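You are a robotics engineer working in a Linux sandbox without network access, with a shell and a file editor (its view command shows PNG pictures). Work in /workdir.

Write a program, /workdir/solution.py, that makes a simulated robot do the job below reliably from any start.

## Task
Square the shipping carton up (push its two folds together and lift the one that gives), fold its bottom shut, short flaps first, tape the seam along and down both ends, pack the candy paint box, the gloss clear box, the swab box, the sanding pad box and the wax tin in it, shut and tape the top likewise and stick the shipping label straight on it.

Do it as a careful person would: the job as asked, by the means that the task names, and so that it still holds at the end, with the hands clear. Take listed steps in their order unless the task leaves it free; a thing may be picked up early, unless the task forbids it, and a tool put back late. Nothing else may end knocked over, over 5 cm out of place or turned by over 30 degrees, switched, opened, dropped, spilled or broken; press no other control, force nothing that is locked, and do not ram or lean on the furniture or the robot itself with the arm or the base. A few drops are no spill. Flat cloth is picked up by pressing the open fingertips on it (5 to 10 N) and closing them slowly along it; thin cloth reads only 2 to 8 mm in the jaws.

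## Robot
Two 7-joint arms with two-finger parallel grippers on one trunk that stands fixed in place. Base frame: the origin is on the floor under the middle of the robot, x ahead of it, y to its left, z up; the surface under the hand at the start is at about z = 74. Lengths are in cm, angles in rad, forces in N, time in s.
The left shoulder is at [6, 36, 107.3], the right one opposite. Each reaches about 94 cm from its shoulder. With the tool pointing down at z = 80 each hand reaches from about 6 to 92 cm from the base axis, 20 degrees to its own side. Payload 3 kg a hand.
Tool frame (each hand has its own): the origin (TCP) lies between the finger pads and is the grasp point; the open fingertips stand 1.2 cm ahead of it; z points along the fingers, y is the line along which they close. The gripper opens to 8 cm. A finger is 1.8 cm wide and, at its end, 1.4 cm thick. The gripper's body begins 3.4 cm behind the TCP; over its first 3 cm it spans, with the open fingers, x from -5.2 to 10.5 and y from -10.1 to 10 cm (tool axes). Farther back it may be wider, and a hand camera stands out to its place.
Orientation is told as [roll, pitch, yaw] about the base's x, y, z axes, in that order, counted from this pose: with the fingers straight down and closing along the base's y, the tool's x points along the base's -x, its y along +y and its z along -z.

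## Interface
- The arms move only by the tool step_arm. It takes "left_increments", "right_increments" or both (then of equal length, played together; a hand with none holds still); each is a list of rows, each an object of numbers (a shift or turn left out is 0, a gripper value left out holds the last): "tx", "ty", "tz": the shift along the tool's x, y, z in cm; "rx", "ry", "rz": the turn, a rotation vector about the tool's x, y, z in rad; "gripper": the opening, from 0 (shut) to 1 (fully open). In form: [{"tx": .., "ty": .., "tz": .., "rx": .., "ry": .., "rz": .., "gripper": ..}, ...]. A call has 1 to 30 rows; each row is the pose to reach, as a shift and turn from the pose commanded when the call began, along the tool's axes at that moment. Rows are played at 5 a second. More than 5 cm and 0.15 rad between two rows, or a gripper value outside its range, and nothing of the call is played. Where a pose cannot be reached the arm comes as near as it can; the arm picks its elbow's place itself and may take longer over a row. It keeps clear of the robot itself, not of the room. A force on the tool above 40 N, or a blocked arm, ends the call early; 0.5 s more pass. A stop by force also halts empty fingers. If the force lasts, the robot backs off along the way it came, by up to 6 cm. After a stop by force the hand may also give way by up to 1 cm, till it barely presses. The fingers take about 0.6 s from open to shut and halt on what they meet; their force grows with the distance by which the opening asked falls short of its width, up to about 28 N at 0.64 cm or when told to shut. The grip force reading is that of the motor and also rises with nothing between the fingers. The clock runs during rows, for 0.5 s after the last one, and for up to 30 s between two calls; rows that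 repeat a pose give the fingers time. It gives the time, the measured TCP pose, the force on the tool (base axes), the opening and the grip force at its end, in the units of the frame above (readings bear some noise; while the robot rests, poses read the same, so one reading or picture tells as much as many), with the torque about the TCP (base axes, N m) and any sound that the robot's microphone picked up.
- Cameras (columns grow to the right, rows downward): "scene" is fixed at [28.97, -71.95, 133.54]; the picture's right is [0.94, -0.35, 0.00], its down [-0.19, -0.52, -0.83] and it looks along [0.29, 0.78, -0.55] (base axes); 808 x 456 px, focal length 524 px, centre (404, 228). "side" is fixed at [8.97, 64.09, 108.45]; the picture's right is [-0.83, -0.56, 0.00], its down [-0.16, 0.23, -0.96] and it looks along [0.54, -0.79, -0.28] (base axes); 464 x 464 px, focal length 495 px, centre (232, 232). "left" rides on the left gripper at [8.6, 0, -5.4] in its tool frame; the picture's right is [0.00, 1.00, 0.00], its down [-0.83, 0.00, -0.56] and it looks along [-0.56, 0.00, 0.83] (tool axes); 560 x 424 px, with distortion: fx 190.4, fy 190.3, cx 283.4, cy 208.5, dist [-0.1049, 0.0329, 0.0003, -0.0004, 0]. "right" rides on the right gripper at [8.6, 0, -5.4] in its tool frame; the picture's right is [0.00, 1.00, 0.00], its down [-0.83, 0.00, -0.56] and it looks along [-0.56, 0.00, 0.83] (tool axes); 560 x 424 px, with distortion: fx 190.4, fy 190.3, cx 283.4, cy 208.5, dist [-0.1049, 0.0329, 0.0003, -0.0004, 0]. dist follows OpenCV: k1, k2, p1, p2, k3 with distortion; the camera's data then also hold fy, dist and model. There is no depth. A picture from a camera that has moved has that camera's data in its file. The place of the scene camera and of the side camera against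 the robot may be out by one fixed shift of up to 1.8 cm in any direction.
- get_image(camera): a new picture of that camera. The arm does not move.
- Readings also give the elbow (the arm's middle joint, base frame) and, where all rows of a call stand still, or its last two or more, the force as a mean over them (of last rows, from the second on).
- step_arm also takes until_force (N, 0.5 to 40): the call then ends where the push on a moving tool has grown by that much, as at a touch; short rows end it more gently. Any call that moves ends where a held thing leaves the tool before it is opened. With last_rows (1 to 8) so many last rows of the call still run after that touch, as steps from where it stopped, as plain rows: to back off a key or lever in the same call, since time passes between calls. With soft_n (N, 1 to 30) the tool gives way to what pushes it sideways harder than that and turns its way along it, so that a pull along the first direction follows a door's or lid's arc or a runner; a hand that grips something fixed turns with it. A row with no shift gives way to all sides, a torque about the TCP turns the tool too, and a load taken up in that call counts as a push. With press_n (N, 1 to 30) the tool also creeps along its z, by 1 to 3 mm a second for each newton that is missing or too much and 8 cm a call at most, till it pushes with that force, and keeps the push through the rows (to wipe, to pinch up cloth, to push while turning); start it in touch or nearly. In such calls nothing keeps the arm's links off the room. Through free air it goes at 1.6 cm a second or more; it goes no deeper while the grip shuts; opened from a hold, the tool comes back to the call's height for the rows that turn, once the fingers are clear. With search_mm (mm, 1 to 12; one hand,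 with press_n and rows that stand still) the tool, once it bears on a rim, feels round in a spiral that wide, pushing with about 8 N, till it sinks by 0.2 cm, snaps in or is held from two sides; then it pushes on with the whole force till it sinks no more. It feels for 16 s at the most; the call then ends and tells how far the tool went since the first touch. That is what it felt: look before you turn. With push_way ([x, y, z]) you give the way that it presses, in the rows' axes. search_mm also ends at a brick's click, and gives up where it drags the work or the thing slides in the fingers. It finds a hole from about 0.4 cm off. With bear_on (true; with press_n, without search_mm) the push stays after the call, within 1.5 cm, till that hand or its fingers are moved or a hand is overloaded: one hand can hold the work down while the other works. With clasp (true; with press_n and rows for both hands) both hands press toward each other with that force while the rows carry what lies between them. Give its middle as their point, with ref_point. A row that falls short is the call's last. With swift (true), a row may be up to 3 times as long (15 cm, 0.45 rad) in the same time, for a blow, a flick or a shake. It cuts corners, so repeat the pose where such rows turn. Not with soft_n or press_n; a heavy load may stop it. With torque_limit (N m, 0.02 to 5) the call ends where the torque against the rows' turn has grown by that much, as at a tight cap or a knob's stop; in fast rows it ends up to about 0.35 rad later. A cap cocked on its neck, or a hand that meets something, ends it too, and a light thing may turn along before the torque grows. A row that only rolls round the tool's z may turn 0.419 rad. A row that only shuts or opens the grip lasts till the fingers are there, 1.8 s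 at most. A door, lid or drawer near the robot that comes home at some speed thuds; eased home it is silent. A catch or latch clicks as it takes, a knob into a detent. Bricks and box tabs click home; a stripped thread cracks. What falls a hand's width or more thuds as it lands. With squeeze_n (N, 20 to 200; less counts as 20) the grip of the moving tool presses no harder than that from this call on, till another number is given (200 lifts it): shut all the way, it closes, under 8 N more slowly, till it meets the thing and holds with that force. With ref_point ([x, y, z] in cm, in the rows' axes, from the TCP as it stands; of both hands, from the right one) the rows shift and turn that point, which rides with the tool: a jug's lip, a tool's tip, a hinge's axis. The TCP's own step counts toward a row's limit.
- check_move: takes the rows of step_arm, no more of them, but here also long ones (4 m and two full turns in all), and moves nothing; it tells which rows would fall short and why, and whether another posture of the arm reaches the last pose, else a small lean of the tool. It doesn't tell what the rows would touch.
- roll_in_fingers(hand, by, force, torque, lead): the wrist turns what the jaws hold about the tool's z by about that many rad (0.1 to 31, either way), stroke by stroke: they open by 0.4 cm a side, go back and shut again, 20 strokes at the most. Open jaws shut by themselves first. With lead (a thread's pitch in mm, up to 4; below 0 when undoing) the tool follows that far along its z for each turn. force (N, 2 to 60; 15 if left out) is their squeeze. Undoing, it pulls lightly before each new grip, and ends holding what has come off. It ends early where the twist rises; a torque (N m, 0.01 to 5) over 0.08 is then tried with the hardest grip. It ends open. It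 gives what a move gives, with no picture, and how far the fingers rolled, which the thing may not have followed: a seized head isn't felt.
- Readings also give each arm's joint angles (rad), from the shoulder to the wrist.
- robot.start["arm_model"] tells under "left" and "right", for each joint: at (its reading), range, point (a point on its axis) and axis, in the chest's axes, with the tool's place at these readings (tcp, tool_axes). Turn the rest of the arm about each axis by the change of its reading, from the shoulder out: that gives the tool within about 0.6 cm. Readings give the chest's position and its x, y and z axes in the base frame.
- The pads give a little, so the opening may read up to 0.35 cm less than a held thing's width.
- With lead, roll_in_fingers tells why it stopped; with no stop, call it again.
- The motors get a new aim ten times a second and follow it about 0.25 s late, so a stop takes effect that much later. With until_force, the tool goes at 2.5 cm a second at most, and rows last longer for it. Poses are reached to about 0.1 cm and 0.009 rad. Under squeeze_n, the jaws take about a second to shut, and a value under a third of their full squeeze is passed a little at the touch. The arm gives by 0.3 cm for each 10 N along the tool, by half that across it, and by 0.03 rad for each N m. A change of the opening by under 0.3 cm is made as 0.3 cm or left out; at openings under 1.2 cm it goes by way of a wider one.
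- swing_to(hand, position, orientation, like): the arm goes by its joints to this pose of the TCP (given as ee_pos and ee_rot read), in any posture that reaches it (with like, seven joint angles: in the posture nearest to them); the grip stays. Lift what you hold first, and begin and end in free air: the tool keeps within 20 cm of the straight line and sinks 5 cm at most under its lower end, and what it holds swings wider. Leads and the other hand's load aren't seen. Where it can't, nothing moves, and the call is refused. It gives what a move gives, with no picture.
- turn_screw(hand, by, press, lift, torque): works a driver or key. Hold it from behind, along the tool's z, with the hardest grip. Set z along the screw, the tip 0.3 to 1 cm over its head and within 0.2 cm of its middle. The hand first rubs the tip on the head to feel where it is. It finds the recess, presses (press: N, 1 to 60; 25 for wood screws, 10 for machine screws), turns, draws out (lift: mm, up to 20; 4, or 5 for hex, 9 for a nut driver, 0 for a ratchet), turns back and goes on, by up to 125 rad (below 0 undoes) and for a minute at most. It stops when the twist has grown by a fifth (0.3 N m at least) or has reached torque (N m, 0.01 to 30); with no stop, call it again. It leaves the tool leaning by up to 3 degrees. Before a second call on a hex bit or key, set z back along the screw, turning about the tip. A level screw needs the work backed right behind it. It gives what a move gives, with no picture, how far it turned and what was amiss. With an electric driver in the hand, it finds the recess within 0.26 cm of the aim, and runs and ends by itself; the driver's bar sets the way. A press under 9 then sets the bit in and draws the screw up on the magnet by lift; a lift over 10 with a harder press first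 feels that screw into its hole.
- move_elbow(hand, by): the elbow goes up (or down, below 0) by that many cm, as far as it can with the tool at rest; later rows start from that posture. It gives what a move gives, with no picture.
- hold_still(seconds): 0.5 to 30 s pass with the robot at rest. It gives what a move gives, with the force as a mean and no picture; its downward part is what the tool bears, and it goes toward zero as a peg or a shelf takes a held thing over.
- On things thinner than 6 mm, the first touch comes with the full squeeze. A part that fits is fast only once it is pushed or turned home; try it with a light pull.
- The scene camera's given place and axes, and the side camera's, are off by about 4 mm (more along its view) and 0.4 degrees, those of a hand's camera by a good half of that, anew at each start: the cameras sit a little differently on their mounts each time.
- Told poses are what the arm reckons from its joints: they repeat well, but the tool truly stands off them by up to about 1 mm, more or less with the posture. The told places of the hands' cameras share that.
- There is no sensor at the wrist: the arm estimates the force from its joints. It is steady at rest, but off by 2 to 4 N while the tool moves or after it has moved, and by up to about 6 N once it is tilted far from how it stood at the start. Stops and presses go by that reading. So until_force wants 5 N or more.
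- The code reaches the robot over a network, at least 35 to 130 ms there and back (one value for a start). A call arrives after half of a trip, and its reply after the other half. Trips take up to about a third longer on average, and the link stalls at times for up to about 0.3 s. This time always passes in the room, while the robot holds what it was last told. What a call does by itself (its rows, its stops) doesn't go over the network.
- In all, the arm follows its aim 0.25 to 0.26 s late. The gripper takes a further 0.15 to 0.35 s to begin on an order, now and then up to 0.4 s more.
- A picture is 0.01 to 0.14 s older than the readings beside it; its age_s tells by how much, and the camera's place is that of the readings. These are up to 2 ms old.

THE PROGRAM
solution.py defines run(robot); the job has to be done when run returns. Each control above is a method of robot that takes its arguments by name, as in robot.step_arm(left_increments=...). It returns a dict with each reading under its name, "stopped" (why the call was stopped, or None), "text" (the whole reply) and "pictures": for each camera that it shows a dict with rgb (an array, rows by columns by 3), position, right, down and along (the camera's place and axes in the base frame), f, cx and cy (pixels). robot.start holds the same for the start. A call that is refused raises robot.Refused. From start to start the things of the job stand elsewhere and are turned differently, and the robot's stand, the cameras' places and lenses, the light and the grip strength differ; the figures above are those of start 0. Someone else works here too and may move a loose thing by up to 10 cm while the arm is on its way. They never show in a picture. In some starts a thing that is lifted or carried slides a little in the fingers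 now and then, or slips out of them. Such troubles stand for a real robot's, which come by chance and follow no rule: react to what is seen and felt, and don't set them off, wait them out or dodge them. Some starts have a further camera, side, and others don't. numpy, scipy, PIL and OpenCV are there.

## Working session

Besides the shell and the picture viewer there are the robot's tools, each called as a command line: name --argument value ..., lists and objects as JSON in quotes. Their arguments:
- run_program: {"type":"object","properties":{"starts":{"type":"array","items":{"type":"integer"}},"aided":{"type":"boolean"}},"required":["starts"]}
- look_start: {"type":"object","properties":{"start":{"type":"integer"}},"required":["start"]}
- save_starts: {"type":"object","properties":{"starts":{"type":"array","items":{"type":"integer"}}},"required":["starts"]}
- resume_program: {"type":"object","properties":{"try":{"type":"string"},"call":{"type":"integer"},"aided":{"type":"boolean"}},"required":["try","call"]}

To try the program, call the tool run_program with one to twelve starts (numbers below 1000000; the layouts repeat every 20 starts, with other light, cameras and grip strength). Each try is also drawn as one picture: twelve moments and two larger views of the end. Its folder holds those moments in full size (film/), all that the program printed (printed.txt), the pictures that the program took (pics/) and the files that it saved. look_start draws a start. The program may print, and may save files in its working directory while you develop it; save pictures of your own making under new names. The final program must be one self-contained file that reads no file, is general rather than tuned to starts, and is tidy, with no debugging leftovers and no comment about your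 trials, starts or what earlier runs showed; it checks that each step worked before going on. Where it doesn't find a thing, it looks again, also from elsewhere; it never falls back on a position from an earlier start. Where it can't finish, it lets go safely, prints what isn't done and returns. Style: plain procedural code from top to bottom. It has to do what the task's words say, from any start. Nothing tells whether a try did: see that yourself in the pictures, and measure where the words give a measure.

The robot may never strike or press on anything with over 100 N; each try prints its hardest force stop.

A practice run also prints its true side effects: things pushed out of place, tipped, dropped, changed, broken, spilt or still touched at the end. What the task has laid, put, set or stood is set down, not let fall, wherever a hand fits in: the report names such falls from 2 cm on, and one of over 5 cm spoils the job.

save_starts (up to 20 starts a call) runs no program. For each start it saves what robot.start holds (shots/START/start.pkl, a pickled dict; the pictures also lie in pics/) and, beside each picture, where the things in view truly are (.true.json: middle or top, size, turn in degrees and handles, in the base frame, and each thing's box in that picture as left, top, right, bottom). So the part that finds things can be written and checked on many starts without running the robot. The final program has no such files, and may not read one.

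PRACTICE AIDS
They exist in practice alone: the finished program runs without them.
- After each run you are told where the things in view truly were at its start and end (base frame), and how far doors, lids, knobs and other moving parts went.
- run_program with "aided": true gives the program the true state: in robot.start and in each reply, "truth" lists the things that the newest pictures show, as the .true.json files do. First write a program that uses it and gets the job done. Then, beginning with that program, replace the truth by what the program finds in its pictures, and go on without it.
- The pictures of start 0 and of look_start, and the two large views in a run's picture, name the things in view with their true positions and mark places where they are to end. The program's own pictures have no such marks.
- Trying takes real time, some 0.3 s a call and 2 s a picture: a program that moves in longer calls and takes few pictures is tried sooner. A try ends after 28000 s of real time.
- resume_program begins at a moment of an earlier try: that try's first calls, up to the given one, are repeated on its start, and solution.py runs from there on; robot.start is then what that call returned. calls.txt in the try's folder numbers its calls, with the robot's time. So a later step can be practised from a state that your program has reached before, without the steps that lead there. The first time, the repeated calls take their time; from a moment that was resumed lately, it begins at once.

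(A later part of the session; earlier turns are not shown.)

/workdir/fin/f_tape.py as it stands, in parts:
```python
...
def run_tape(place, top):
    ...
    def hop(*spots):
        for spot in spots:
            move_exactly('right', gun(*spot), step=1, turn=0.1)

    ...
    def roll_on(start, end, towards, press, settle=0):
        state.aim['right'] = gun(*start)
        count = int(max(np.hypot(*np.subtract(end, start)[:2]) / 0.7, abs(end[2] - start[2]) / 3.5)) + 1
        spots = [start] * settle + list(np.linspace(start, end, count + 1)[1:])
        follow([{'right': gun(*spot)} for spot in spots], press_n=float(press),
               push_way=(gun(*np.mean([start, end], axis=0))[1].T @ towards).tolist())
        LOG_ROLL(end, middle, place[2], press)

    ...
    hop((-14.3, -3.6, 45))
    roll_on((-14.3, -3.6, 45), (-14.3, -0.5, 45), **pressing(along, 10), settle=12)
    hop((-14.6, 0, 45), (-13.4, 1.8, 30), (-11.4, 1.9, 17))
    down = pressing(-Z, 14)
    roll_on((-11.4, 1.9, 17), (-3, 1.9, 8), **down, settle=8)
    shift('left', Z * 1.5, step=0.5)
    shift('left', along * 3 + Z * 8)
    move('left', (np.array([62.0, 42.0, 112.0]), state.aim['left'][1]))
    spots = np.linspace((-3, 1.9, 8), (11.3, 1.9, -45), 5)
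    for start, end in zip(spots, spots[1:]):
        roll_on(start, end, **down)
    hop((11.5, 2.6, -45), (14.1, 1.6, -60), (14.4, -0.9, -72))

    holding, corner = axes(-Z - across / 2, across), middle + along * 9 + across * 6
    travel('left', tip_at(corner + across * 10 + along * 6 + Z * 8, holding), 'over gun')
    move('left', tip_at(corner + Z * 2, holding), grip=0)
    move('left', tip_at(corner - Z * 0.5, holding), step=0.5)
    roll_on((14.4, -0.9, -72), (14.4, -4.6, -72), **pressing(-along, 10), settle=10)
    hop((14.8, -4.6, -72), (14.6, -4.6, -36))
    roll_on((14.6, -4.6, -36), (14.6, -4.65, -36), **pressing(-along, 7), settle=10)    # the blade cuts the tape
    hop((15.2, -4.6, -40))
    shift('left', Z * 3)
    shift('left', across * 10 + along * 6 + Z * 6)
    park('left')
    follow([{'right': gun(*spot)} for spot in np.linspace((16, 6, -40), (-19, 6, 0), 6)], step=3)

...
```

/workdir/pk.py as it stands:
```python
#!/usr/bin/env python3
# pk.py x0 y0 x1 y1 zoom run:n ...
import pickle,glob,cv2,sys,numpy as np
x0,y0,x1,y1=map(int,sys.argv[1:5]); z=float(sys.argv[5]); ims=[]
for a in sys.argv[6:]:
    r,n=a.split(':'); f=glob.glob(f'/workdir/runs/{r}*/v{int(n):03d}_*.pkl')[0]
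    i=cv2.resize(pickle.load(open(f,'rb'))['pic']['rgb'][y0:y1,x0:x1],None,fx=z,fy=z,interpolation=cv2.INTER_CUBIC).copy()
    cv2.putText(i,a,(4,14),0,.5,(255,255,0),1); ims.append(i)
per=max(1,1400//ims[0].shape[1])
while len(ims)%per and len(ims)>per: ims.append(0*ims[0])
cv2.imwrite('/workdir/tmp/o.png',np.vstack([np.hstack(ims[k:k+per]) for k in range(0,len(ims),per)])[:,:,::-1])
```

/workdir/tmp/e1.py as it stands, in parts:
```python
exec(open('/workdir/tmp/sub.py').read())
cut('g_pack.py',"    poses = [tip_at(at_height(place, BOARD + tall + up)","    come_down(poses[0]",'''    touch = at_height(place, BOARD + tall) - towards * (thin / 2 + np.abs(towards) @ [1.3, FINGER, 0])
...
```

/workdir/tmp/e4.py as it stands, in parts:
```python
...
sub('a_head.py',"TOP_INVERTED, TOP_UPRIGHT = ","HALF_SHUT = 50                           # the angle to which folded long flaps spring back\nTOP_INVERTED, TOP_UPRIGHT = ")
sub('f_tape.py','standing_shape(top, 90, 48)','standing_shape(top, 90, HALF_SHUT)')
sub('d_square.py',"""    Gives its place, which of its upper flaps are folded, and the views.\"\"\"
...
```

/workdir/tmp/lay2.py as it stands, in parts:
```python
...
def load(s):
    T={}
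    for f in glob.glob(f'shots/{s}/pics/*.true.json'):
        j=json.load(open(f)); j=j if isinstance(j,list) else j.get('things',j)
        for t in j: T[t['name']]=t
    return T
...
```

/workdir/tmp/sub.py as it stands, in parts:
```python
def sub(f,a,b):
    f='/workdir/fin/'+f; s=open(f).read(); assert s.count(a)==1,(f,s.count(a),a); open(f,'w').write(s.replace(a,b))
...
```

```bash
cd /workdir; python3 - <<'E'
exec(open('/workdir/tmp/sub.py').read())
sub('f_tape.py',"(11.3, 1.9, -45), 5)","(11.7, 1.9, -45), 5)")
sub('f_tape.py',"hop((11.5, 2.6, -45), (14.1, 1.6, -60), (14.4, -0.9, -72))","hop((11.9, 2.6, -45), (14.1, 1.6, -60), (14.4, -0.6, -72))")
sub('f_tape.py',"roll_on((14.4, -0.9, -72), (14.4, -4.6, -72)","roll_on((14.4, -0.6, -72), (14.4, -4.6, -72)")
E
./mk2.sh t2; cat fin/d_square.py fin/e_flaps.py
```

```text
# ---------------------------------------------------------------- squaring the carton up

def pinch(way):
    """How hard the hands push towards each other."""
    return (force('left') - force('right')) @ way / 2


def slide_flat(place):
    """Press the fingertips of both hands on the flat carton and slide it to where its folds can be reached."""
    def hands(share, above=0.0):
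        now = place + (FLAT_SPOT - place) * share
        frame = rot(Z, now[2])
        return {hand: tip_at(at_height(now, height[hand] + above) + frame @ [-2.0, along, 0], frame @ axes(-Z, Y))
                for hand, along in (('left', 14.0), ('right', -10.0))}

    height = {hand: TABLE + 1.3 for hand in HANDS}
    follow([hands(0, 12)], grip=4.4)
    follow([hands(0, 1)], step=2.5, until_force=15)
    idle = {hand: force(hand)[2] for hand in HANDS}
    for _ in range(8):
        follow([hands(0)], step=0.4)
        light = [hand for hand in HANDS if force(hand)[2] - idle[hand] < 5]
        if not light:
            break
        height.update({hand: height[hand] - 0.13 for hand in light})
    follow([hands(share) for share in np.linspace(0, 1, 6)[1:]], step=0.7, turn=0.04)
    shift_both(Z * 3, Z * 3)
    shift_both(Z * 10 + Y * 6, Z * 10 - Y * 8)


def tube(corner, angle, lean):
    """The lying carton, opened by angle and leaning on its lower right corner: its left fold, the way up its
    short walls and the way out of the right one."""
    up = Z * sin(angle - lean) - Y * cos(angle - lean)
    return corner + LONG * (Y * cos(lean) + Z * sin(lean)), up, np.cross(X, up)


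def corner_of(place, angle):
    return at_height(place, TABLE + CARD) + Y * (SHORT * cos(angle) - LONG) / 2


def leaning(tilt):
    """Fingers that close along x and point down, the wrist leaning to the left by tilt."""
    return rot(X, -tilt) @ axes(-Z, Y)


def prise_open(place):
    """Push the folds together, lift the right one, and crease the walls so far that they stay half open."""
    first = corner_of(place, 0)
    last = first - Y * 10

    def hands(angle, squeeze, corner):
        tilt = np.interp(angle, [38, 100], [0, 42])
        rise = max(0.3 * ramp(angle, 15, 35) + 2.2 * sin(tilt),                  # keeps the fingers off the table
                   11.4 * sin(tilt) - 4.6 * cos(tilt) + 0.8)                     # keeps the camera off the table
        fold, up, out = tube(corner, angle, np.degrees(np.arcsin(rise / LONG)))
        heel = max(0.0, 1 - angle / 25)                                          # keeps the hand off the tape roll
        left = fold + Y * (CARD * sin(angle) * (1 - tilt / 42) - squeeze) - Z * 0.15
        right = corner + up * SHORT + out * CARD + Y * squeeze - Z * (0.4 - 0.3 * heel)
        return {'left': tip_at(left, leaning(tilt), -1), 'right': tip_at(right, rot(Y, -5.5 * heel) @ leaning(0), 1)}

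    follow([raised(hands(2, -1.0, first), 12)], grip=4.4)
    follow([hands(2, -1.0, first)], step=1.5, until_force=15)
    idle, squeeze = pinch(Y), -0.2
    while True:
        follow([hands(2, squeeze, first)], step=0.3)
        push = pinch(Y) - idle
        if push > 26:
            break
        squeeze += min(0.3, (29 - push) * 0.02)
        if squeeze > 1.8:
            raise Trouble('the folds were not between the hands')
    LOG('pinch', push, squeeze, FF())
    for angles in np.linspace(2, 10, 9), np.linspace(10, 60, 22), np.linspace(60, 100, 13):
        follow([hands(angle, np.interp(angle, [6, 20, 40], [squeeze, 0.3, 0.1]),
                      first + (last - first) * np.interp(angle, [22, 60], [0, 1])) for angle in angles[1:]])
    wait(3)
    follow([hands(angle, 0.1, last) for angle in np.linspace(100, 50, 15)[1:]])
    shift_both(Y + Z * 0.3, -Y * 3, step=0.5)
    shift_both(Z * 20, Z * 10)


def overfold(corner, start):
    """Take the half open carton by its short walls and hold it far past square, so that it springs back to square."""
    def hands(angle, squeeze=0.1, slid=0.0):
        share = np.clip((angle - 50) / 40, 0, 1)
        fold, up, out = tube(corner + Y * slid, angle, max(0.0, angle - 90))
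        left = fold + up * (6.4 + share) - out * (CARD - squeeze)
        right = corner + up * SHORT + out * CARD + Y * (squeeze + slid) - Z * 1.4
        return {'left': tip_at(left, leaning(10 + 42 * share), -1),
                'right': tip_at(right, leaning(-np.interp(angle, [90, 135], [0, 42])), 1)}

    follow([raised(hands(start, -2), 14), hands(start, -2)], grip=4.4, step=2)
    follow([hands(start)], step=0.5)
    follow([hands(angle) for angle in np.arange(start, 90, 2.5)])
    follow([hands(angle, 0.2, np.interp(angle, [105, 134], [0, 4])) for angle in np.linspace(90, 134, 23)])
    wait(4.5)
    follow([hands(angle, 0.2, 4) for angle in np.linspace(134, 98, 16)[1:]])
    shift_both(Y * 1.5 + Z * 0.3, -Y * 8, step=0.5)
    shift_both(Z * 16, Z * 12)


def square_up():
    """Work on the lying carton, a look before each move, until its walls stand square."""
    shapes = {0: FLAT_SHAPE} | {angle: lying_shape(angle) for angle in (30, 40, 50, 60, 70, 80, 90)}
    for hand in HANDS:
        park(hand)
    for _ in range(8):
        place, angle, _ = find_carton(shapes, FLAT_SPOT)
        if angle == 90:
            return
        if angle:
            overfold(corner_of(place, angle), angle - 5)
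        elif near(place, FLAT_SPOT, 1.2, 2.5):
            prise_open(place)
        else:
            slide_flat(place)
    raise Trouble('the carton would not stay square')


# ---------------------------------------------------------------- carrying the carton between both hands

ROLLED = rot(Y, 90)


def clasp_poses(middle, frame, half):
    """Both hands' fingertips half from middle along the frame's y, cameras towards its z."""
    frame = frame @ rot(Y, -10)
    return {hand: tip_at(middle + frame @ [0, side * half, FINGER], frame @ axes([0, -side * cos(15), -sin(15)], Z), 1)
            for hand, side in zip(HANDS, (1, -1))}


def reach_for_clasp(middle, frame):
    """Bring both hands beside the carton, above where they will clasp it."""
    along, above = frame[:, 1], at_height(middle, 104)
    shift_both(Y * 6, -Y * 6)
    for hand, pose in clasp_poses(above, np.column_stack([np.cross(along, Z), along, Z]), 21).items():
        travel(hand, pose, 'clasp', rise=3)
    follow([clasp_poses(above - Z * 7, frame, 17)], grip=3.6)


def clasp(middle, frame):
    """Close both hands on the carton's short walls. Gives their half distance."""
    follow([clasp_poses(middle, frame, 14.5)], grip=3.6)
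    follow([clasp_poses(middle, frame, 13.0)], step=1.0)
    idle = pinch(frame[:, 1])
    for half in np.arange(12.15, 11.3, -0.1):
        follow([clasp_poses(middle, frame, half)], step=0.5)
        if pinch(frame[:, 1]) - idle > 8:
            LOG('clasp', half, pinch(frame[:, 1]) - idle)
            return half
    raise Trouble('the carton was not between the hands')


def carry(start, goal, height):
    """Clasp the carton at start, roll it at a height and set it down at goal (both poses of the clasp)."""
    half = clasp(*start)
    aloft = [(at_height(middle, height), frame) for middle, frame in (start, goal)]
    try:
        follow([clasp_poses(*aloft[0], half)], step=2)
        follow([clasp_poses(*between(*aloft, share), half) for share in np.linspace(0, 1, 17)[1:]])
        follow([clasp_poses(at_height(goal[0], min(height, goal[0][2] + 1)), goal[1], half)], step=2)
        follow([clasp_poses(*goal, half)], step=0.4)
        LOG('down', FF())
    except Trouble:
        shift_both(-Z * 12, -Z * 12, step=1, until_force=8, may_stop=True)
        raise
    finally:
        shift_both(goal[1][:, 1] * 2.5, -goal[1][:, 1] * 2.5, step=1, may_stop=True)


def holding_carton(place, top):
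    """The clasp's pose on the carton when it stands at a place, on its open flaps or on its bottom."""
    frame = rot(Z, place[2])
    if top == TOP_INVERTED:
        return at_height(place, 88.5), frame @ ROLLED
    return at_height(place, TABLE) + frame @ [-5.05, 0, 8.3], frame


def carry_to(spot, start, top, height):
    """Carry the carton to a spot. The clasp sets it there more exactly than the cameras see it,
    so what they see next tells by how much they are off."""
    goal = holding_carton(spot, top)
    carry(start, goal, height)
    follow([clasp_poses(at_height(spot, 96), goal[1], 18), clasp_poses(at_height(spot, 104), rot(Z, spot[2]), 21)])
    place = find_carton(standing_shapes(top) | {'lying': lying_shape(90)}, spot)[0]
    if near(place, spot, 1.2, 4):
        state.bias = state.bias + 0.8 * (spot - place)
    LOG('bias', state.bias)


def stand_up():
    """Roll the lying carton on to its top flaps at the station."""
    shapes = {'lying': lying_shape(90), 'standing': standing_shape(TOP_INVERTED, 0, 0)}
    place, posture, _ = find_carton(shapes, FLAT_SPOT)
    if posture == 'lying':
        frame = rot(Z, place[2])
        grasp = at_height(place, TABLE + CARD + SHORT / 2) - frame[:, 0] * 0.85
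        reach_for_clasp(grasp, frame)
        carry_to(STATION, (grasp, frame), TOP_INVERTED, 96)
    if find_carton(shapes, STATION)[1] != 'standing':
        raise Trouble('the carton is still lying')


def carton_posture():
    """Where the taped carton is, and whether it is inverted, lying or upright."""
    shapes = {'standing': standing_shape(TOP_UPRIGHT, 0, 0), 'lying': lying_shape(90, WALL / 2 + CARD)}
    place, posture, views = find_carton(shapes, STATION)
    if posture == 'standing':
        posture = 'inverted' if min(tape_along(views, place, TOP_INVERTED)[-2:]) > TAPE_SHOWS else 'upright'
    return place, posture


def turn_over():
    """Roll the carton twice, from its open flaps on to its side and on to its bottom."""
    place, posture = carton_posture()
    if posture == 'inverted':
        start, place = holding_carton(place, TOP_INVERTED), np.array([44.85, -11.0, 0.0])
        reach_for_clasp(*start)
        carry(start, (at_height(place, TABLE + CARD + SHORT / 2) - X * 0.85, np.eye(3)), 95)
    if posture != 'upright':
        frame = rot(Z, place[2])
        grasp = at_height(place, TABLE + CARD + SHORT / 2) + frame @ [3.05, 0, 5.05]
        if posture == 'lying':
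            reach_for_clasp(grasp, frame)
        follow([clasp_poses(grasp + Z * 3, turn, 14.5) for turn in (frame, frame @ ROLLED)])
        carry_to(STATION, (grasp, frame @ ROLLED), TOP_UPRIGHT, 96)
    if carton_posture()[1] != 'upright':
        raise Trouble('the carton does not stand on its bottom')


def find_standing(top, spot=STATION, slack=3.0):
    """Find the standing carton, and bring it to a spot if it is off by more than slack.
    Gives its place, the angles of its upper short and long flaps, and the views."""
    for _ in range(3):
        place, flaps, views = find_carton(standing_shapes(top), spot)
        if near(place, spot, slack, 2 * slack):
            return place, flaps, views
        start = holding_carton(place, top)
        reach_for_clasp(*start)
        carry_to(spot, start, top, start[0][2] + 0.3)
    raise Trouble('the carton would not stay at its place')


# ---------------------------------------------------------------- folding the flaps

def folding(hinge, inward, camera, angle, clear=0.0):
    """The pose of a wide open hand whose one finger pushes a flap, folded inward by angle."""
    along, back = inward * sin(angle) + Z * cos(angle), Z * sin(angle) - inward * cos(angle)
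    fingers, sideways = inward * sin(20) - Z * cos(20), inward * cos(20) + Z * sin(20)
    tip = hinge + along * 4.2 + back * (CARD / 2 + 0.7 * abs(sideways @ back) + clear)
    return tip - sideways * 4.7 - fingers * TIP, axes(fingers, camera)


def fold_short_flaps(place, top, flaps):
    """Fold both short flaps far into the carton and hold them there, so that they stay level."""
    across, along, _ = rot(Z, place[2]).T

    def hands(angle, clear=0.0):
        return {hand: folding(at_height(place, top - 0.55) + along * side * HINGE_LONG, -along * side, -across, angle, clear)
                for hand, side in zip(HANDS, (1, -1))}

    follow([raised(hands(0, 2), 12)], grip=8)
    check_carton(HANDS, standing_shape(top, *flaps), place)
    follow([hands(0, 2)], step=2, until_force=10)
    follow([hands(angle) for angle in np.linspace(0, 150, 26)])
    LOG('short', FF())
    wait(8)
    follow([hands(angle) for angle in np.linspace(150, 55, 10)[1:]])
    follow([raised(hands(55), 14)])


def fold_long_flaps(place, top):
    """Fold both long flaps down and hold them there, so that they stay half shut."""
    across, along, _ = rot(Z, place[2]).T

    def hands(angle, clear=0.0, aside=0.0):
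        return {hand: folding(at_height(place, top - 0.2) - across * side * HINGE_SHORT + along * side * aside,
                              across * side, along * side, angle, clear) for hand, side in zip(HANDS, (1, -1))}

    for hand, posture in zip(HANDS, ('at front flap', 'at back flap')):
        travel(hand, raised(hands(0, 2, 20), 12)[hand], posture)
    follow([raised(hands(0, 2, 18), 2)], grip=8)
    follow([hands(0, 2)], step=2.5)
    shut = follow([hands(angle) for angle in np.linspace(0, 90, 19)], until_force=22, may_stop=True)
    LOG('long', FF())
    if shut:
        wait(8)
    last = (25, 0) if shut else (0, 2)
    follow([hands(angle, last[1]) for angle in np.linspace(90 if shut else 30, last[0], 8)[1:]])
    follow([raised(hands(*last, 18), 2), raised(hands(*last, 22), 12)])
    if not shut:
        raise Trouble('the long flaps are blocked')


def fold_flaps(top):
    """The short flaps are folded twice, as the carton may slide the first time and leave one of them too high."""
    place, flaps, _ = find_standing(top)
    if flaps[1] < HALF_SHUT:
        for _ in range(2):
            fold_short_flaps(place, top, flaps)
            place, flaps, _ = find_standing(top)
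        if flaps[0] == 90:
            fold_long_flaps(place, top)
            flaps = find_standing(top)[1]
    if flaps[1] < HALF_SHUT:
        raise Trouble('the flaps did not stay folded')
```

run_program --starts '[13,24,33]' --aided true

```text
start 13: the program ran to its end; ended at 1321 s after 657 calls; force stops 0; side effects: none; picture: runs/085_start13/film.png
truly, at the start (base frame, cm): shipping carton middle [48.1, -6.5, 74.2], turned -90.0 degrees; candy paint box middle [40.6, 25.0, 76.7], turned 0.0 degrees; shipping carton inside top [43.6, -6.5, 82.8], turned -90.0 degrees; gloss clear box middle [56.6, 25.0, 76.7], turned 0.0 degrees; swab box middle [39.1, 15.0, 75.9], turned 0.0 degrees; sanding pad box middle [50.4, 15.0, 76.3], turned 0.0 degrees; wax tin middle [60.8, 15.0, 76.1], turned -90.0 degrees; shipping label middle [69.0, -28.0, 81.5], turned -90.0 degrees; shipping carton back wall middle [48.1, -23.5, 75.2], turned to 178.0 degrees (shut 90.0, open 0.0); shipping carton back top flap middle [57.5, -23.5, 75.2], turned to 0.0 degrees (shut 90.0, open 0.0); shipping carton front top flap middle [57.5, -6.5, 74.2], turned to 0.0 degrees (shut 90.0, open 0.0); shipping carton left wall middle [48.1, -3.0, 74.9], turned to 2.0 degrees (shut 90.0, open 0.0); shipping carton left top flap middle [57.1, -3.0, 74.9], turned to 0.0 degrees (shut 90.0, open 0.0); shipping carton back bottom flap middle [38.7, -23.5, 75.2], turned to 0.0 degrees (shut 90.0, open 0.0); shipping carton front bottom flap middle [38.7, -6.5, 74.2], turned to 0.0 degrees (shut 90.0, open 0.0); shipping carton left bottom flap middle [39.1, -3.0, 74.9], turned to 0.0 degrees (shut 90.0, open 0.0)
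truly, at the end (base frame, cm): shipping carton middle [58.8, -5.4, 79.2], turned -91.0 degrees; shipping label middle [46.1, -7.9, 84.5], turned 0.0 degrees; shipping carton right top flap middle [50.0, -13.4, 83.9], turned to 89.9 degrees (shut 90.0, open 0.0); shipping carton left top flap middle [50.4, 2.3, 83.9], turned to 89.9 degrees (shut 90.0, open 0.0); shipping carton back top flap middle [45.8, -5.8, 84.3], turned to 90.1 degrees (shut 90.0, open 0.0); shipping carton front top flap middle [54.5, -5.3, 84.3], turned to 90.2 degrees (shut 90.0, open 0.0); shipping carton right wall middle [50.0, -17.7, 79.2], turned to 88.3 degrees (shut 90.0, open 0.0); shipping carton left wall middle [50.3, 6.6, 79.2], turned to 88.3 degrees (shut 90.0, open 0.0); shipping carton back wall middle [41.5, -5.7, 79.2], turned to 91.7 degrees (shut 90.0, open 0.0); shipping carton back bottom flap middle [45.8, -5.8, 74.2], turned to 90.0 degrees (shut 90.0, open 0.0); goods board middle [49.6, 19.5, 74.4], turned -90.0 degrees; shipping carton front bottom flap middle [54.5, -5.3, 74.2], turned to 90.0 degrees (shut 90.0, open 0.0)
truly, parts that move: shipping carton back wall turns from 90 (shut) to 0 (open) degrees: 178 at the start, 45 to 178 on the way, 91.7 at the end; shipping carton back top flap turns from 90 (shut) to 0 (open) degrees: 0 at the start, -0.3 to 90.3 on the way, 90.1 at the end; shipping carton front top flap turns from 90 (shut) to 0 (open) degrees: 0 at the start, 0 to 90.3 on the way, 90.2 at the end; shipping carton left wall turns from 90 (shut) to 0 (open) degrees: 2 at the start, 2 to 135 on the way, 88.3 at the end; shipping carton left top flap turns from 90 (shut) to 0 (open) degrees: 0 at the start, 0 to 147.3 on the way, 89.9 at the end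; shipping carton back bottom flap turns from 90 (shut) to 0 (open) degrees: 0 at the start, 0 to 90.3 on the way, 90 at the end; shipping carton front bottom flap turns from 90 (shut) to 0 (open) degrees: 0 at the start, 0 to 90.3 on the way, 90 at the end; shipping carton left bottom flap turns from 90 (shut) to 0 (open) degrees: 0 at the start, 0 to 149.4 on the way, 89.7 at the end
The carton is packed, taped and labelled.

start 24: the program ran to its end; ended at 1299 s after 662 calls; force stops 1, the hardest at 40 N; side effects: none; picture: runs/085_start24/film.png
truly, at the start (base frame, cm): shipping carton middle [45.7, -8.4, 74.2], turned -78.0 degrees; candy paint box middle [41.4, 27.1, 76.7], turned -14.0 degrees; shipping carton inside top [41.3, -9.3, 82.8], turned -78.0 degrees; gloss clear box middle [56.9, 23.3, 76.7], turned -14.0 degrees; swab box middle [37.6, 17.8, 75.9], turned -14.0 degrees; sanding pad box middle [48.5, 15.1, 76.3], turned -14.0 degrees; wax tin middle [58.6, 12.6, 76.1], turned -104.0 degrees; shipping label middle [69.7, -26.8, 81.5], turned -96.0 degrees; shipping carton back wall middle [49.1, -25.0, 75.2], turned to 178.0 degrees (shut 90.0, open 0.0); shipping carton back bottom flap middle [39.9, -26.9, 75.2], turned to 0.0 degrees (shut 90.0, open 0.0); shipping carton right wall middle [49.8, -28.5, 74.5], turned to 2.0 degrees (shut 90.0, open 0.0); goods board middle [48.8, 19.6, 74.4], turned -104.0 degrees; shipping carton back top flap middle [58.3, -23.1, 75.2], turned to 0.0 degrees (shut 90.0, open 0.0); shipping carton right bottom flap middle [41.0, -30.3, 74.5], turned to -0.0 degrees (shut 90.0, open 0.0); shipping carton right top flap middle [58.6, -26.7, 74.5], turned to -0.0 degrees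 (shut 90.0, open 0.0); shipping carton front bottom flap middle [36.5, -10.3, 74.2], turned to 0.0 degrees (shut 90.0, open 0.0)
truly, at the end (base frame, cm): shipping carton middle [58.7, -5.4, 79.2], turned -90.0 degrees; shipping label middle [45.7, -8.0, 84.5], turned -1.0 degrees; shipping carton right top flap middle [49.9, -13.4, 83.9], turned to 89.9 degrees (shut 90.0, open 0.0); shipping carton left top flap middle [50.2, 2.3, 83.9], turned to 89.9 degrees (shut 90.0, open 0.0); shipping carton back top flap middle [45.6, -5.7, 84.3], turned to 90.0 degrees (shut 90.0, open 0.0); shipping carton front top flap middle [54.4, -5.4, 84.3], turned to 90.2 degrees (shut 90.0, open 0.0); shipping carton right wall middle [49.9, -17.7, 79.2], turned to 88.7 degrees (shut 90.0, open 0.0); shipping carton left wall middle [50.1, 6.7, 79.2], turned to 88.7 degrees (shut 90.0, open 0.0); shipping carton back wall middle [41.3, -5.6, 79.2], turned to 91.3 degrees (shut 90.0, open 0.0); shipping carton back bottom flap middle [45.6, -5.7, 74.2], turned to 90.0 degrees (shut 90.0, open 0.0); goods board middle [48.8, 19.6, 74.4], turned -104.0 degrees
truly, parts that move: shipping carton back wall turns from 90 (shut) to 0 (open) degrees: 178 at the start, 45 to 178 on the way, 91.3 at the end; shipping carton back bottom flap turns from 90 (shut) to 0 (open) degrees: 0 at the start, 0 to 90.3 on the way, 90 at the end; shipping carton right wall turns from 90 (shut) to 0 (open) degrees: 2 at the start, 2 to 135 on the way, 88.7 at the end; shipping carton back top flap turns from 90 (shut) to 0 (open) degrees: 0 at the start, 0 to 90.3 on the way, 90 at the end; shipping carton right bottom flap turns from 90 (shut) to 0 (open) degrees: -0 at the start, -0 to 143.7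 on the way, 89.7 at the end; shipping carton right top flap turns from 90 (shut) to 0 (open) degrees: -0 at the start, -0.1 to 146.9 on the way, 89.9 at the end; shipping carton front bottom flap turns from 90 (shut) to 0 (open) degrees: 0 at the start, 0 to 90.3 on the way, 90 at the end; shipping carton left wall turns from 90 (shut) to 0 (open) degrees: 2 at the start, 2 to 135 on the way, 88.7 at the end
The carton is packed, taped and labelled.

start 33: the program ran to its end; ended at 1290 s after 665 calls; force stops 0; side effects: none; picture: runs/085_start33/film.png
truly, at the start (base frame, cm): shipping carton middle [48.1, -6.5, 74.2], turned -90.0 degrees; candy paint box middle [40.6, 25.0, 76.7], turned 0.0 degrees; shipping carton inside top [43.6, -6.5, 82.8], turned -90.0 degrees; gloss clear box middle [56.6, 25.0, 76.7], turned 0.0 degrees; swab box middle [39.1, 15.0, 75.9], turned 0.0 degrees; sanding pad box middle [50.4, 15.0, 76.3], turned 0.0 degrees; wax tin middle [60.8, 15.0, 76.1], turned -90.0 degrees; shipping label middle [69.0, -28.0, 81.5], turned -90.0 degrees; shipping carton back wall middle [48.1, -23.5, 75.2], turned to 178.0 degrees (shut 90.0, open 0.0); shipping carton back top flap middle [57.5, -23.5, 75.2], turned to 0.0 degrees (shut 90.0, open 0.0); shipping carton left wall middle [48.1, -3.0, 74.9], turned to 2.0 degrees (shut 90.0, open 0.0); shipping carton back bottom flap middle [38.7, -23.5, 75.2], turned to 0.0 degrees (shut 90.0, open 0.0); shipping carton right wall middle [48.1, -27.0, 74.5], turned to 2.0 degrees (shut 90.0, open 0.0); shipping carton front top flap middle [57.5, -6.5, 74.2], turned to 0.0 degrees (shut 90.0, open 0.0); shipping carton left top flap middle [57.1, -3.0, 74.9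], turned to 0.0 degrees (shut 90.0, open 0.0); goods board middle [49.6, 19.5, 74.4], turned -90.0 degrees
truly, at the end (base frame, cm): shipping carton middle [58.7, -5.7, 79.2], turned -91.0 degrees; shipping label middle [45.9, -8.3, 84.5], turned 0.0 degrees; shipping carton right top flap middle [49.8, -13.6, 83.9], turned to 90.2 degrees (shut 90.0, open 0.0); shipping carton left top flap middle [50.2, 2.1, 83.9], turned to 89.9 degrees (shut 90.0, open 0.0); shipping carton back top flap middle [45.6, -5.9, 84.3], turned to 90.1 degrees (shut 90.0, open 0.0); shipping carton front top flap middle [54.4, -5.6, 84.3], turned to 90.2 degrees (shut 90.0, open 0.0); shipping carton right wall middle [49.8, -17.9, 79.2], turned to 88.6 degrees (shut 90.0, open 0.0); shipping carton left wall middle [50.2, 6.4, 79.2], turned to 88.6 degrees (shut 90.0, open 0.0); shipping carton back wall middle [41.3, -5.8, 79.2], turned to 91.4 degrees (shut 90.0, open 0.0); goods board middle [49.6, 19.5, 74.4], turned -90.0 degrees
truly, parts that move: shipping carton back wall turns from 90 (shut) to 0 (open) degrees: 178 at the start, 45 to 178 on the way, 91.4 at the end; shipping carton back top flap turns from 90 (shut) to 0 (open) degrees: 0 at the start, 0 to 90.3 on the way, 90.1 at the end; shipping carton left wall turns from 90 (shut) to 0 (open) degrees: 2 at the start, 2 to 135 on the way, 88.6 at the end; shipping carton back bottom flap turns from 90 (shut) to 0 (open) degrees: 0 at the start, 0 to 90.3 on the way, 90 at the end; shipping carton right wall turns from 90 (shut) to 0 (open) degrees: 2 at the start, 2 to 135 on the way, 88.6 at the end; shipping carton front top flap turns from 90 (shut) to 0 (open) degrees: 0 at the start, -0.6 to 90.3 on the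 way, 90.2 at the end; shipping carton left top flap turns from 90 (shut) to 0 (open) degrees: 0 at the start, 0 to 146.1 on the way, 89.9 at the end; shipping carton front bottom flap turns from 90 (shut) to 0 (open) degrees: 0 at the start, 0 to 90.3 on the way, 90 at the end
The carton is packed, taped and labelled.
```

```bash
cd /workdir; for r in 085_start13 085_start24 085_start33; do echo $r; grep -n "SNAP\|EXC\|!!" runs/$r/log.txt | cut -c1-200; grep "shot [2-6] " runs/$r/log.txt | cut -c1-100; done; python3 - <<'E'
import cv2,numpy as np,glob,pickle
ims=[]
row=[]
for r in ('085_start13','085_start24','085_start33'):
    f=sorted(glob.glob(f'runs/{r}/*tapetop_left.pkl'))[-1]
    im=pickle.load(open(f,'rb'))['pic']['rgb'][:,:,::-1]
    a=cv2.resize(im[110:270,190:390],None,fx=2.5,fy=2.5,interpolation=cv2.INTER_CUBIC)
    row.append(a)
cv2.imwrite('tmp/o.png',np.hstack(row))
E
```

```text
085_start13
32:!! refused right 1 [-2.16, 0.83, 1.48, 2.64, -1.79, -0.08, -0.94]
41:SNAP heard: snap ['roll_on((14.6, -4.6, -36), (14.6, -4.65, -36), **pressing(-a'] [-0.4, 12.7, -4.7] L[-1.3,1.2,20.7] R[0.6,4.4,-1.6]
44:!! stopped in row 18 (right hand): the force on the tool changed by as much as was asked; the commanded pose now lies on the row's line, as far along as the tool got []
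75:!! stopped in row 12 (left hand): the force on the tool changed by as much as was asked; the commanded pose now lies on the row's line, as far along as the tool got []
135:SNAP heard: rip, rip, snap, rip ['roll_on((14.4, -0.6, -72), (14.4, -4.6, -72), **pressing(-al'] [-0.7, 12.3, -4.6] L[-3.6,-0.1,18.7] R[1.6,9.2,-2.6]
140:SNAP heard: snap ['roll_on((14.6, -4.6, -36), (14.6, -4.65, -36), **pressing(-a'] [-0.7, 13.2, -4.7] L[-2.7,0.0,19.0] R[1.0,6.4,-3.1]
145:!! stopped in row 18 (right hand): the force on the tool changed by as much as was asked; the commanded pose now lies on the row's line, as far along as the tool got []
shot 2 [-0.6, 11.0, 0.9] L[0.1,0.5,0.8] R[1.6,-0.6,2.0] rip [50.8, -10.25, 10.0] bB=90 bT=90 fB=90 f
shot 3 [-0.5, 11.4, 2.8] L[-0.6,-0.4,0.1] R[0.0,0.1,-4.6]  [50.8, -10.25, 10.0] bB=90 bT=90 fB=90 fT
shot 4 [-0.7, 13.8, 1.6] L[-0.5,0.9,1.3] R[-0.6,2.0,-4.6]  [50.8, -10.25, 10.0] bB=90 bT=90 fB=90 fT
shot 5 [-0.7, 14.0, -0.6] L[-2.4,-0.7,1.0] R[1.8,0.3,-4.0]  [50.8, -10.25, 10.0] bB=90 bT=90 fT=90 l
shot 6 [-0.7, 12.3, -4.6] L[-3.6,-0.1,18.7] R[1.6,9.2,-2.6] rip, rip, snap, rip [50.95, -10.5, 10.16
085_start24
41:SNAP heard: snap ["follow([{'right': gun(*spot)} for spot in np.linspace((16, 6"] [0.2, -19.2, 6.1] L[-0.8,0.7,0.9] R[0.6,2.3,-6.1]
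73:!! stopped in row 12 (left hand): the force on the tool changed by as much as was asked; the commanded pose now lies on the row's line, as far along as the tool got []
137:SNAP heard: snap ['roll_on((14.6, -4.6, -36), (14.6, -4.65, -36), **pressing(-a'] [-0.6, 13.5, -4.7] L[-4.0,0.3,17.4] R[0.3,5.4,-4.6]
154:!! stopped in row 2 (right hand): the force on the tool passed its limit at 40 N (the readings are from after the stop); the commanded pose is now the measured one []
shot 2 [-0.4, 11.4, 0.7] L[-0.1,0.8,0.6] R[0.0,-2.5,0.1] rip [50.7, -10.05, 11.0] bB=90 bT=90 fT=90 
shot 3 [-0.6, 11.6, 2.7] L[0.0,1.3,0.4] R[0.4,1.3,-6.7]  [50.7, -10.05, 11.0] bB=90 bT=90 fT=90 lT=9
shot 4 [-0.7, 13.9, 1.7] L[-0.7,1.2,1.4] R[-1.6,-0.5,-5.1]  [50.7, -10.05, 11.0] bB=90 bT=90 fT=90 l
shot 5 [-0.6, 14.2, -0.5] L[-0.5,0.8,1.3] R[-0.3,-0.3,-6.0]  [50.7, -10.05, 11.0] bB=90 bT=90 fT=90 
shot 6 [-0.5, 12.9, -4.7] L[-4.6,0.2,17.8] R[-1.6,6.6,-3.7] rip, rip [50.8, -10.25, 11.36] bB=90 bT=
085_start33
32:!! refused right 1 [-2.16, 0.84, 1.48, 2.63, -1.8, -0.07, -0.94]
41:SNAP heard: snap ['roll_on((14.6, -4.6, -36), (14.6, -4.65, -36), **pressing(-a'] [-0.0, 13.2, -4.8] L[-0.6,-0.4,19.6] R[3.3,5.7,-4.1]
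44:!! stopped in row 18 (right hand): the force on the tool changed by as much as was asked; the commanded pose now lies on the row's line, as far along as the tool got []
138:SNAP heard: snap ['roll_on((14.6, -4.6, -36), (14.6, -4.65, -36), **pressing(-a'] [-0.5, 13.5, -4.7] L[-4.1,0.8,22.1] R[0.0,3.7,-4.6]
shot 2 [-0.3, 11.8, 1.1] L[-1.8,3.9,-0.9] R[1.1,0.2,-2.5] rip [50.7, -9.95, 9.89] bT=90 fT=90 lT=90 
shot 3 [-0.5, 11.9, 2.7] L[-2.1,4.4,-1.1] R[2.6,-1.1,-6.9]  [50.7, -9.95, 9.89] bT=90 fT=90 lT=90 rB
shot 4 [-0.6, 14.2, 1.6] L[-1.8,4.5,-1.1] R[0.5,0.9,-4.4]  [50.7, -9.95, 9.89] bT=90 fT=90 lT=90 rB=
shot 5 [-0.5, 14.4, -0.4] L[-1.4,4.1,-1.0] R[2.9,0.6,-3.7]  [50.65, -9.95, 10.0] bT=90 fT=90 lT=90 r
shot 6 [-0.5, 13.1, -4.7] L[-4.4,0.8,21.9] R[-2.0,10.5,-2.7] rip, rip [50.85, -10.2, 10.16] bT=90 fT
```

View /workdir/tmp/o.png

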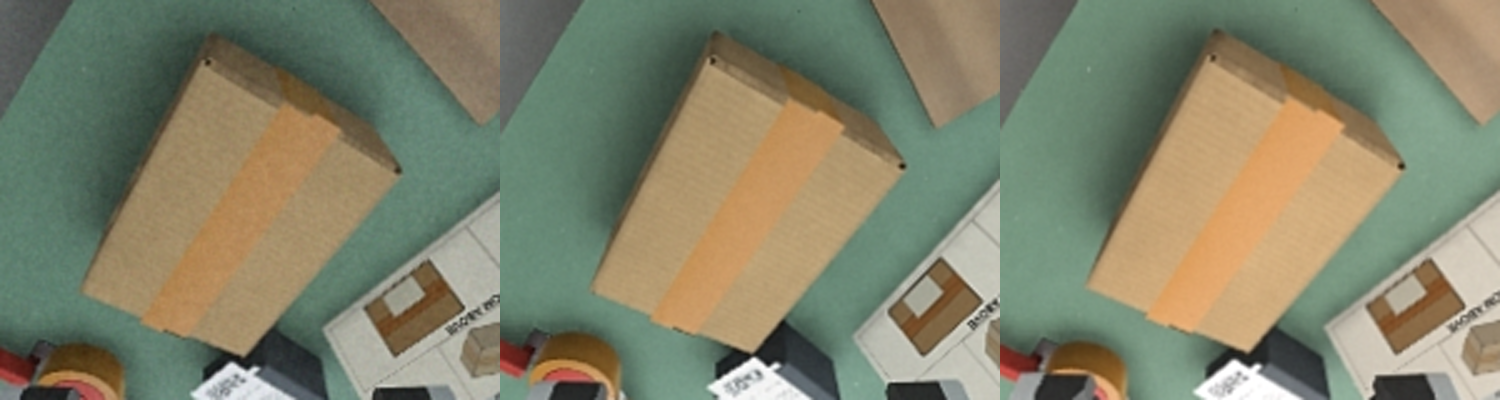

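```bash
cd /workdir; sed -n '33,50p;146,165p' runs/085_start24/log.txt | cut -c1-250; cat fin/h_label.py; ls runs/085_start24/*tapebotto_left.pkl | tail -1;  ls runs/085_start13/*tapebotto_left.pkl | tail -1
```

```text
 roll [0.0, -12.9, -1.0] 9.7 [2.0, -7.0, -7.0]  [-0.7, 0.1, -0.0] q2:0.35
 roll [0.1, -2.6, 0.6] 8.0 [1.0, -2.0, 8.0]  [-0.6, -0.0, -0.0] q4:0.38
 roll [0.2, 0.8, 0.6] 8.0 [0.0, -0.0, 11.0]  [-0.5, -0.0, -0.0] q4:0.45
 roll [0.1, 4.3, 0.6] 8.0 [0.0, -1.0, 7.0]  [-0.6, 0.0, 0.1] q7:0.55
 roll [0.0, 8.0, 0.7] 8.0 [1.0, 2.0, 2.0]  [-0.6, -0.0, 0.0] q7:0.66
 roll [-0.0, 11.8, 0.4] 8.0 [1.0, 1.0, -4.0]  [-0.6, -0.0, -0.0] q3:0.81
 roll [-0.1, 12.1, -4.8] 11.4 [-0.0, 9.0, -4.0]  [-0.5, -0.1, -0.0] q3:0.61
 roll [0.0, 12.8, -4.6] 8.9 [0.0, 1.0, -6.0]  [-0.6, -0.0, 0.0] q7:0.68
SNAP heard: snap ["follow([{'right': gun(*spot)} for spot in np.linspace((16, 6"] [0.2, -19.2, 6.1] L[-0.8,0.7,0.9] R[0.6,2.3,-6.1]
hub [0.34, -0.22] 0.77 2.18 [-0.6, 0.1, -0.2]
 v36 the tape gun ('hub up', 0) [40.1,-47.8,6.9] q .42 .72 .42 .12 .18 .19 .21 .27 .25 err [0.2,-0.3,0.9]
 v38 the carton (90, 90) [51.9,-11.2,12.4] q .33 .37 .36 .42 .49 err [0.2,-0.2,0.0] [88.7] bB=90 fB=90 lB=90 lT=0 rB=90
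tape shows [0.1, 0.12, 0.15, 0.17, 0.18, 0.19, 0.19, 0.55, 0.1] [0.22, 0.23, 0.27, 0.38, 0.48, 0.58, 0.68, 0.7, 0.23]
## turn the carton over 531.7 call  snap
 v40 the carton standing [51.8,-11.2,12.4] q .38 .37 err [0.1,-0.2,0.0] [88.7] bB=90 fB=90 lB=90 lT=0 rB=90
tape shows [0.08, 0.1, 0.13, 0.15, 0.16, 0.17, 0.18, 0.53, 0.08] [0.22, 0.23, 0.27, 0.38, 0.49, 0.57, 0.67, 0.69, 0.19]
clasp 12.05 8.84
down L[0.3,8.2,1.6] R[-0.3,-6.3,-0.9]
 v105 the carton (90, 90) [51.0,-10.3,11.7] q .24 .27 .29 .39 .46 err [0.2,-0.1,0.4] [88.7] bB=90 bT=90 fT=90 lT=90 rT=90
clasp 11.95 9.36
down L[2.0,7.8,1.1] R[-3.0,-8.8,2.5]
 v107 the carton (90, 90) [50.1,-5.3,0.0] q .22 .25 .27 .40 .46 .22 err [0.1,0.1,0.5] [88.7] bB=90 bT=90 fT=90 lT=90 rT=90
bias [-0.11, -0.19, -0.09]
 v109 the carton (90, 90) [50.1,-5.3,0.0] q .22 .25 .27 .40 .46 err [0.1,0.1,0.5] [88.7] bB=90 bT=90 fT=90 lT=90 rT=90
 v110 the label label [69.7,-27.1,-5.5] q .77 err [-0.0,-0.3,0.5]
 v111 the label near [69.8,-27.0,-5.5] q .78 err [0.1,-0.2,0.5]
!! stopped in row 2 (right hand): the force on the tool passed its limit at 40 N (the readings are from after the stop); the commanded pose is now the measured one []
 match white [2.4, -1.6, -1.0] 0.2
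 label over [-4.2, -0.2, 9.4] yaw 0.1 tilt 51 z [89.6, 98.1] L[1.1,-0.6,0.8] R[1.9,0.4,-1.2]
in fingers [5.0, -0.16, 0.0] 0.62
 hover [0.16, 0.34, 0.24] 0.49
 label laid [-4.3, -2.1, 1.4] yaw 0.1 tilt 3 z [84.5, 87.3] L[1.1,-0.6,0.8] R[1.7,3.0,-0.9]
 label free [-4.3, -2.5, 0.1] yaw -0.9 tilt 2 z [84.5, 84.7] L[-2.0,1.5,6.4] R[1.7,2.1,-1.8]
dab L[-1.8,-0.2,7.5] R[1.1,2.4,-1.7]
dab L[-2.1,1.2,8.3] R[0.2,2.1,-0.8]
dab L[-1.2,0.8,5.3] R[1.7,0.1,-1.2]
dab L[-2.0,1.2,7.0] R[1.9,0.7,-0.1]
 v115 the carton (90, 90) [50.1,-5.4,-0.1] q .22 .25 .27 .39 .45 err [0.1,0.1,0.4] [88.7] bB=90 bT=90 fT=90 lT=90 rT=90
# ---------------------------------------------------------------- the label

def pinching(forward, pitch):
    """Fingers that point forward and down by pitch, one above the other."""
    return axes(forward * cos(pitch) - Z * sin(pitch), np.cross(forward, Z))


def at_label(place, ahead, above):
    """The right hand's pose at the free end of the label on its feeder."""
    forward = rot(Z, place[2]) @ X
    return at_height(place, LABEL_HEIGHT + above) + forward * (ahead - LABEL / 2), pinching(forward, 36)


def take_label():
    """Pinch the label's free end and peel it off the feeder."""
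    shape = label_shape(LABEL_HEIGHT)
    place = find('the label', lambda target, higher: [look_from('right', view_pose(target, -X, 8, 100 + higher))],
                 {'label': ('white', shape)}, LABEL_AREA, 13, 45, 0.4)[0]
    travel('right', at_label(place, -8, 10), 'at label', rise=5)
    place = close_in('the label', 'right', lambda place: at_label(place, -5, 6), 'white', shape, place, 30, 4.4)
    move('right', at_label(place, -3, 0.6), step=2)
    move('right', at_label(place, 0.9, 0.6), step=0.8, until_force=10)
    move('right', at_label(place, 1, 1.1), grip=1.6, step=0.2)
    set_grip('right', 0)
    follow([{'right': at_label(place, ahead, above)} for ahead, above in ((-3, 5.1), (-5, 15.1))], step=0.6)
    if match([look('right')], 'white', shape, place, 2, 15)[1] > 0.4:
        set_grip('right', 4.4)
        raise Trouble('the label stayed on the feeder')


def label_in_fingers(view):
    """The place of the held label in its own plane, from the TCP."""
    tcp, tool = measured('right')
    sheet = np.column_stack([tool[:, 2], -tool[:, 0], -tool[:, 1]]) @ rot(Y, 8)    # the label droops
    seen, quality = match([seen_from(view, tcp, sheet)], 'white', label_shape(0), (5, 0, 0), 3, 30, 0.5)
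    LOG('in fingers', seen, quality)
    if quality < 0.35:
        raise Trouble('the label is not in the fingers')
    return seen


def lay_label(place):
    """Lay the held label down beside the seam, free end first. Gives the carton's place."""
    def laying(slope, above=0.0):
        across, along, _ = rot(Z, place[2]).T
        centre = rot(Z, -held[2]) @ at_height(held, 0)
        end = at_height(place, TOP_UPRIGHT) + along * LABEL_END[0] + across * (LABEL_END[1] + centre[1])
        return (end + (centre[0] + LABEL / 2 - 0.4) * (Z * sin(slope) - along * cos(slope)) + Z * above,
                pinching(along, 40) @ rot(Y, held[2]))

    held = np.array([5.1, 0, 0])
    travel('right', laying(50, 5), 'labelling')
    LOG_LABEL('over', place)
    view = look('left')
    held = label_in_fingers(view)
    seen, quality = match([view], 'card', standing_shape(TOP_UPRIGHT, 90, 90), place, 12, 20)
    LOG(' hover', seen - place, quality)
    if quality > 0.25 and not near(seen, place, 1, 3):
        place = seen
    move('right', laying(50, 5))
    follow([{'right': laying(50, 0.8)}] + [{'right': laying(slope)} for slope in np.linspace(46, 12.5, 8)], step=0.5)
    LOG_LABEL('laid', place)
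    return place


def press_label(place):
    """Hold the laid label down, let go of it, and press it on along its length."""
    across, along, _ = rot(Z, place[2]).T
    end = at_height(place, TOP_UPRIGHT) + along * LABEL_END[0] + across * LABEL_END[1]
    pressing = axes(-Z * cos(23) - along * sin(23), along)
    travel('left', tip_at(end + along * 2 + Z * 10, pressing), 'on flaps')
    move('left', tip_at(end - along * 2 + Z * 1.5, pressing), grip=2.8)
    move('left', tip_at(end - along * 2 + Z * 0.1, pressing), step=0.4)
    set_grip('right', 0.8)
    shift('right', -along * 3 + Z * 0.6, step=0.3)
    shift('right', -along * 12 + Z * 10)
    LOG_LABEL('free', place)
    for way in 1.2, 4.2, 7.2, 10.2:
        shift('left', Z * 1.5)
        move('left', tip_at(end - along * way + Z * 1.2, pressing))
        move('left', tip_at(end - along * way + Z * 0.05, pressing), step=0.4)
        LOG('dab', FF())
    shift('left', Z * 3)
    shift('left', Z * 12 + along * 20)


def stick_label():
    place = find_standing(TOP_UPRIGHT, LABEL_SPOT, 1.3)[0]
    take_label()
    press_label(lay_label(place))
    place, _, views = find_standing(TOP_UPRIGHT, LABEL_SPOT, 12)
    label, quality = match(views, 'white', label_shape(TOP_UPRIGHT), place + Z * 90, 10, 30)
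    LOG('label', label - place, quality)
    LOG_LABEL('end', place)
    across, along, _ = at_height(label - place, 0) @ rot(Z, place[2])
    if quality < 0.3 or abs(label[2] - place[2] - 90) > 8 or abs(across) > 5.5 or abs(along) > 6.5:
        raise Trouble('the label is not straight on the carton')


runs/085_start24/v037_tapebotto_left.pkl
runs/085_start13/v037_tapebotto_left.pkl
```

```bash
cd /workdir; cat calls.sh; grep -n "passed its limit" runs/085_start24/calls.txt | cut -c1-200; head -3 runs/085_start24/calls.txt | cut -c1-300; ./pk.py 150 60 410 300 2 085_start24:37 085_start13:37 085_start24:111 085_start24:112
```

```text
#!/bin/bash
awk -v a=$2 -v b=$3 '$2>=a && $2<=b {k=($4=="step_arm"?"S":$4=="swing_to"?"W":$4=="get_image"?"I":"H"); if(n++%8==0) printf "\n#%s@%s:",$1,$2; printf " %s%.1f",k,$2-p} {p=$2} END{print ""}' /workdir/runs/$1/calls.txt
1 1.4 s swing_to
2 2.8 s swing_to
3 3.9 s swing_to
```

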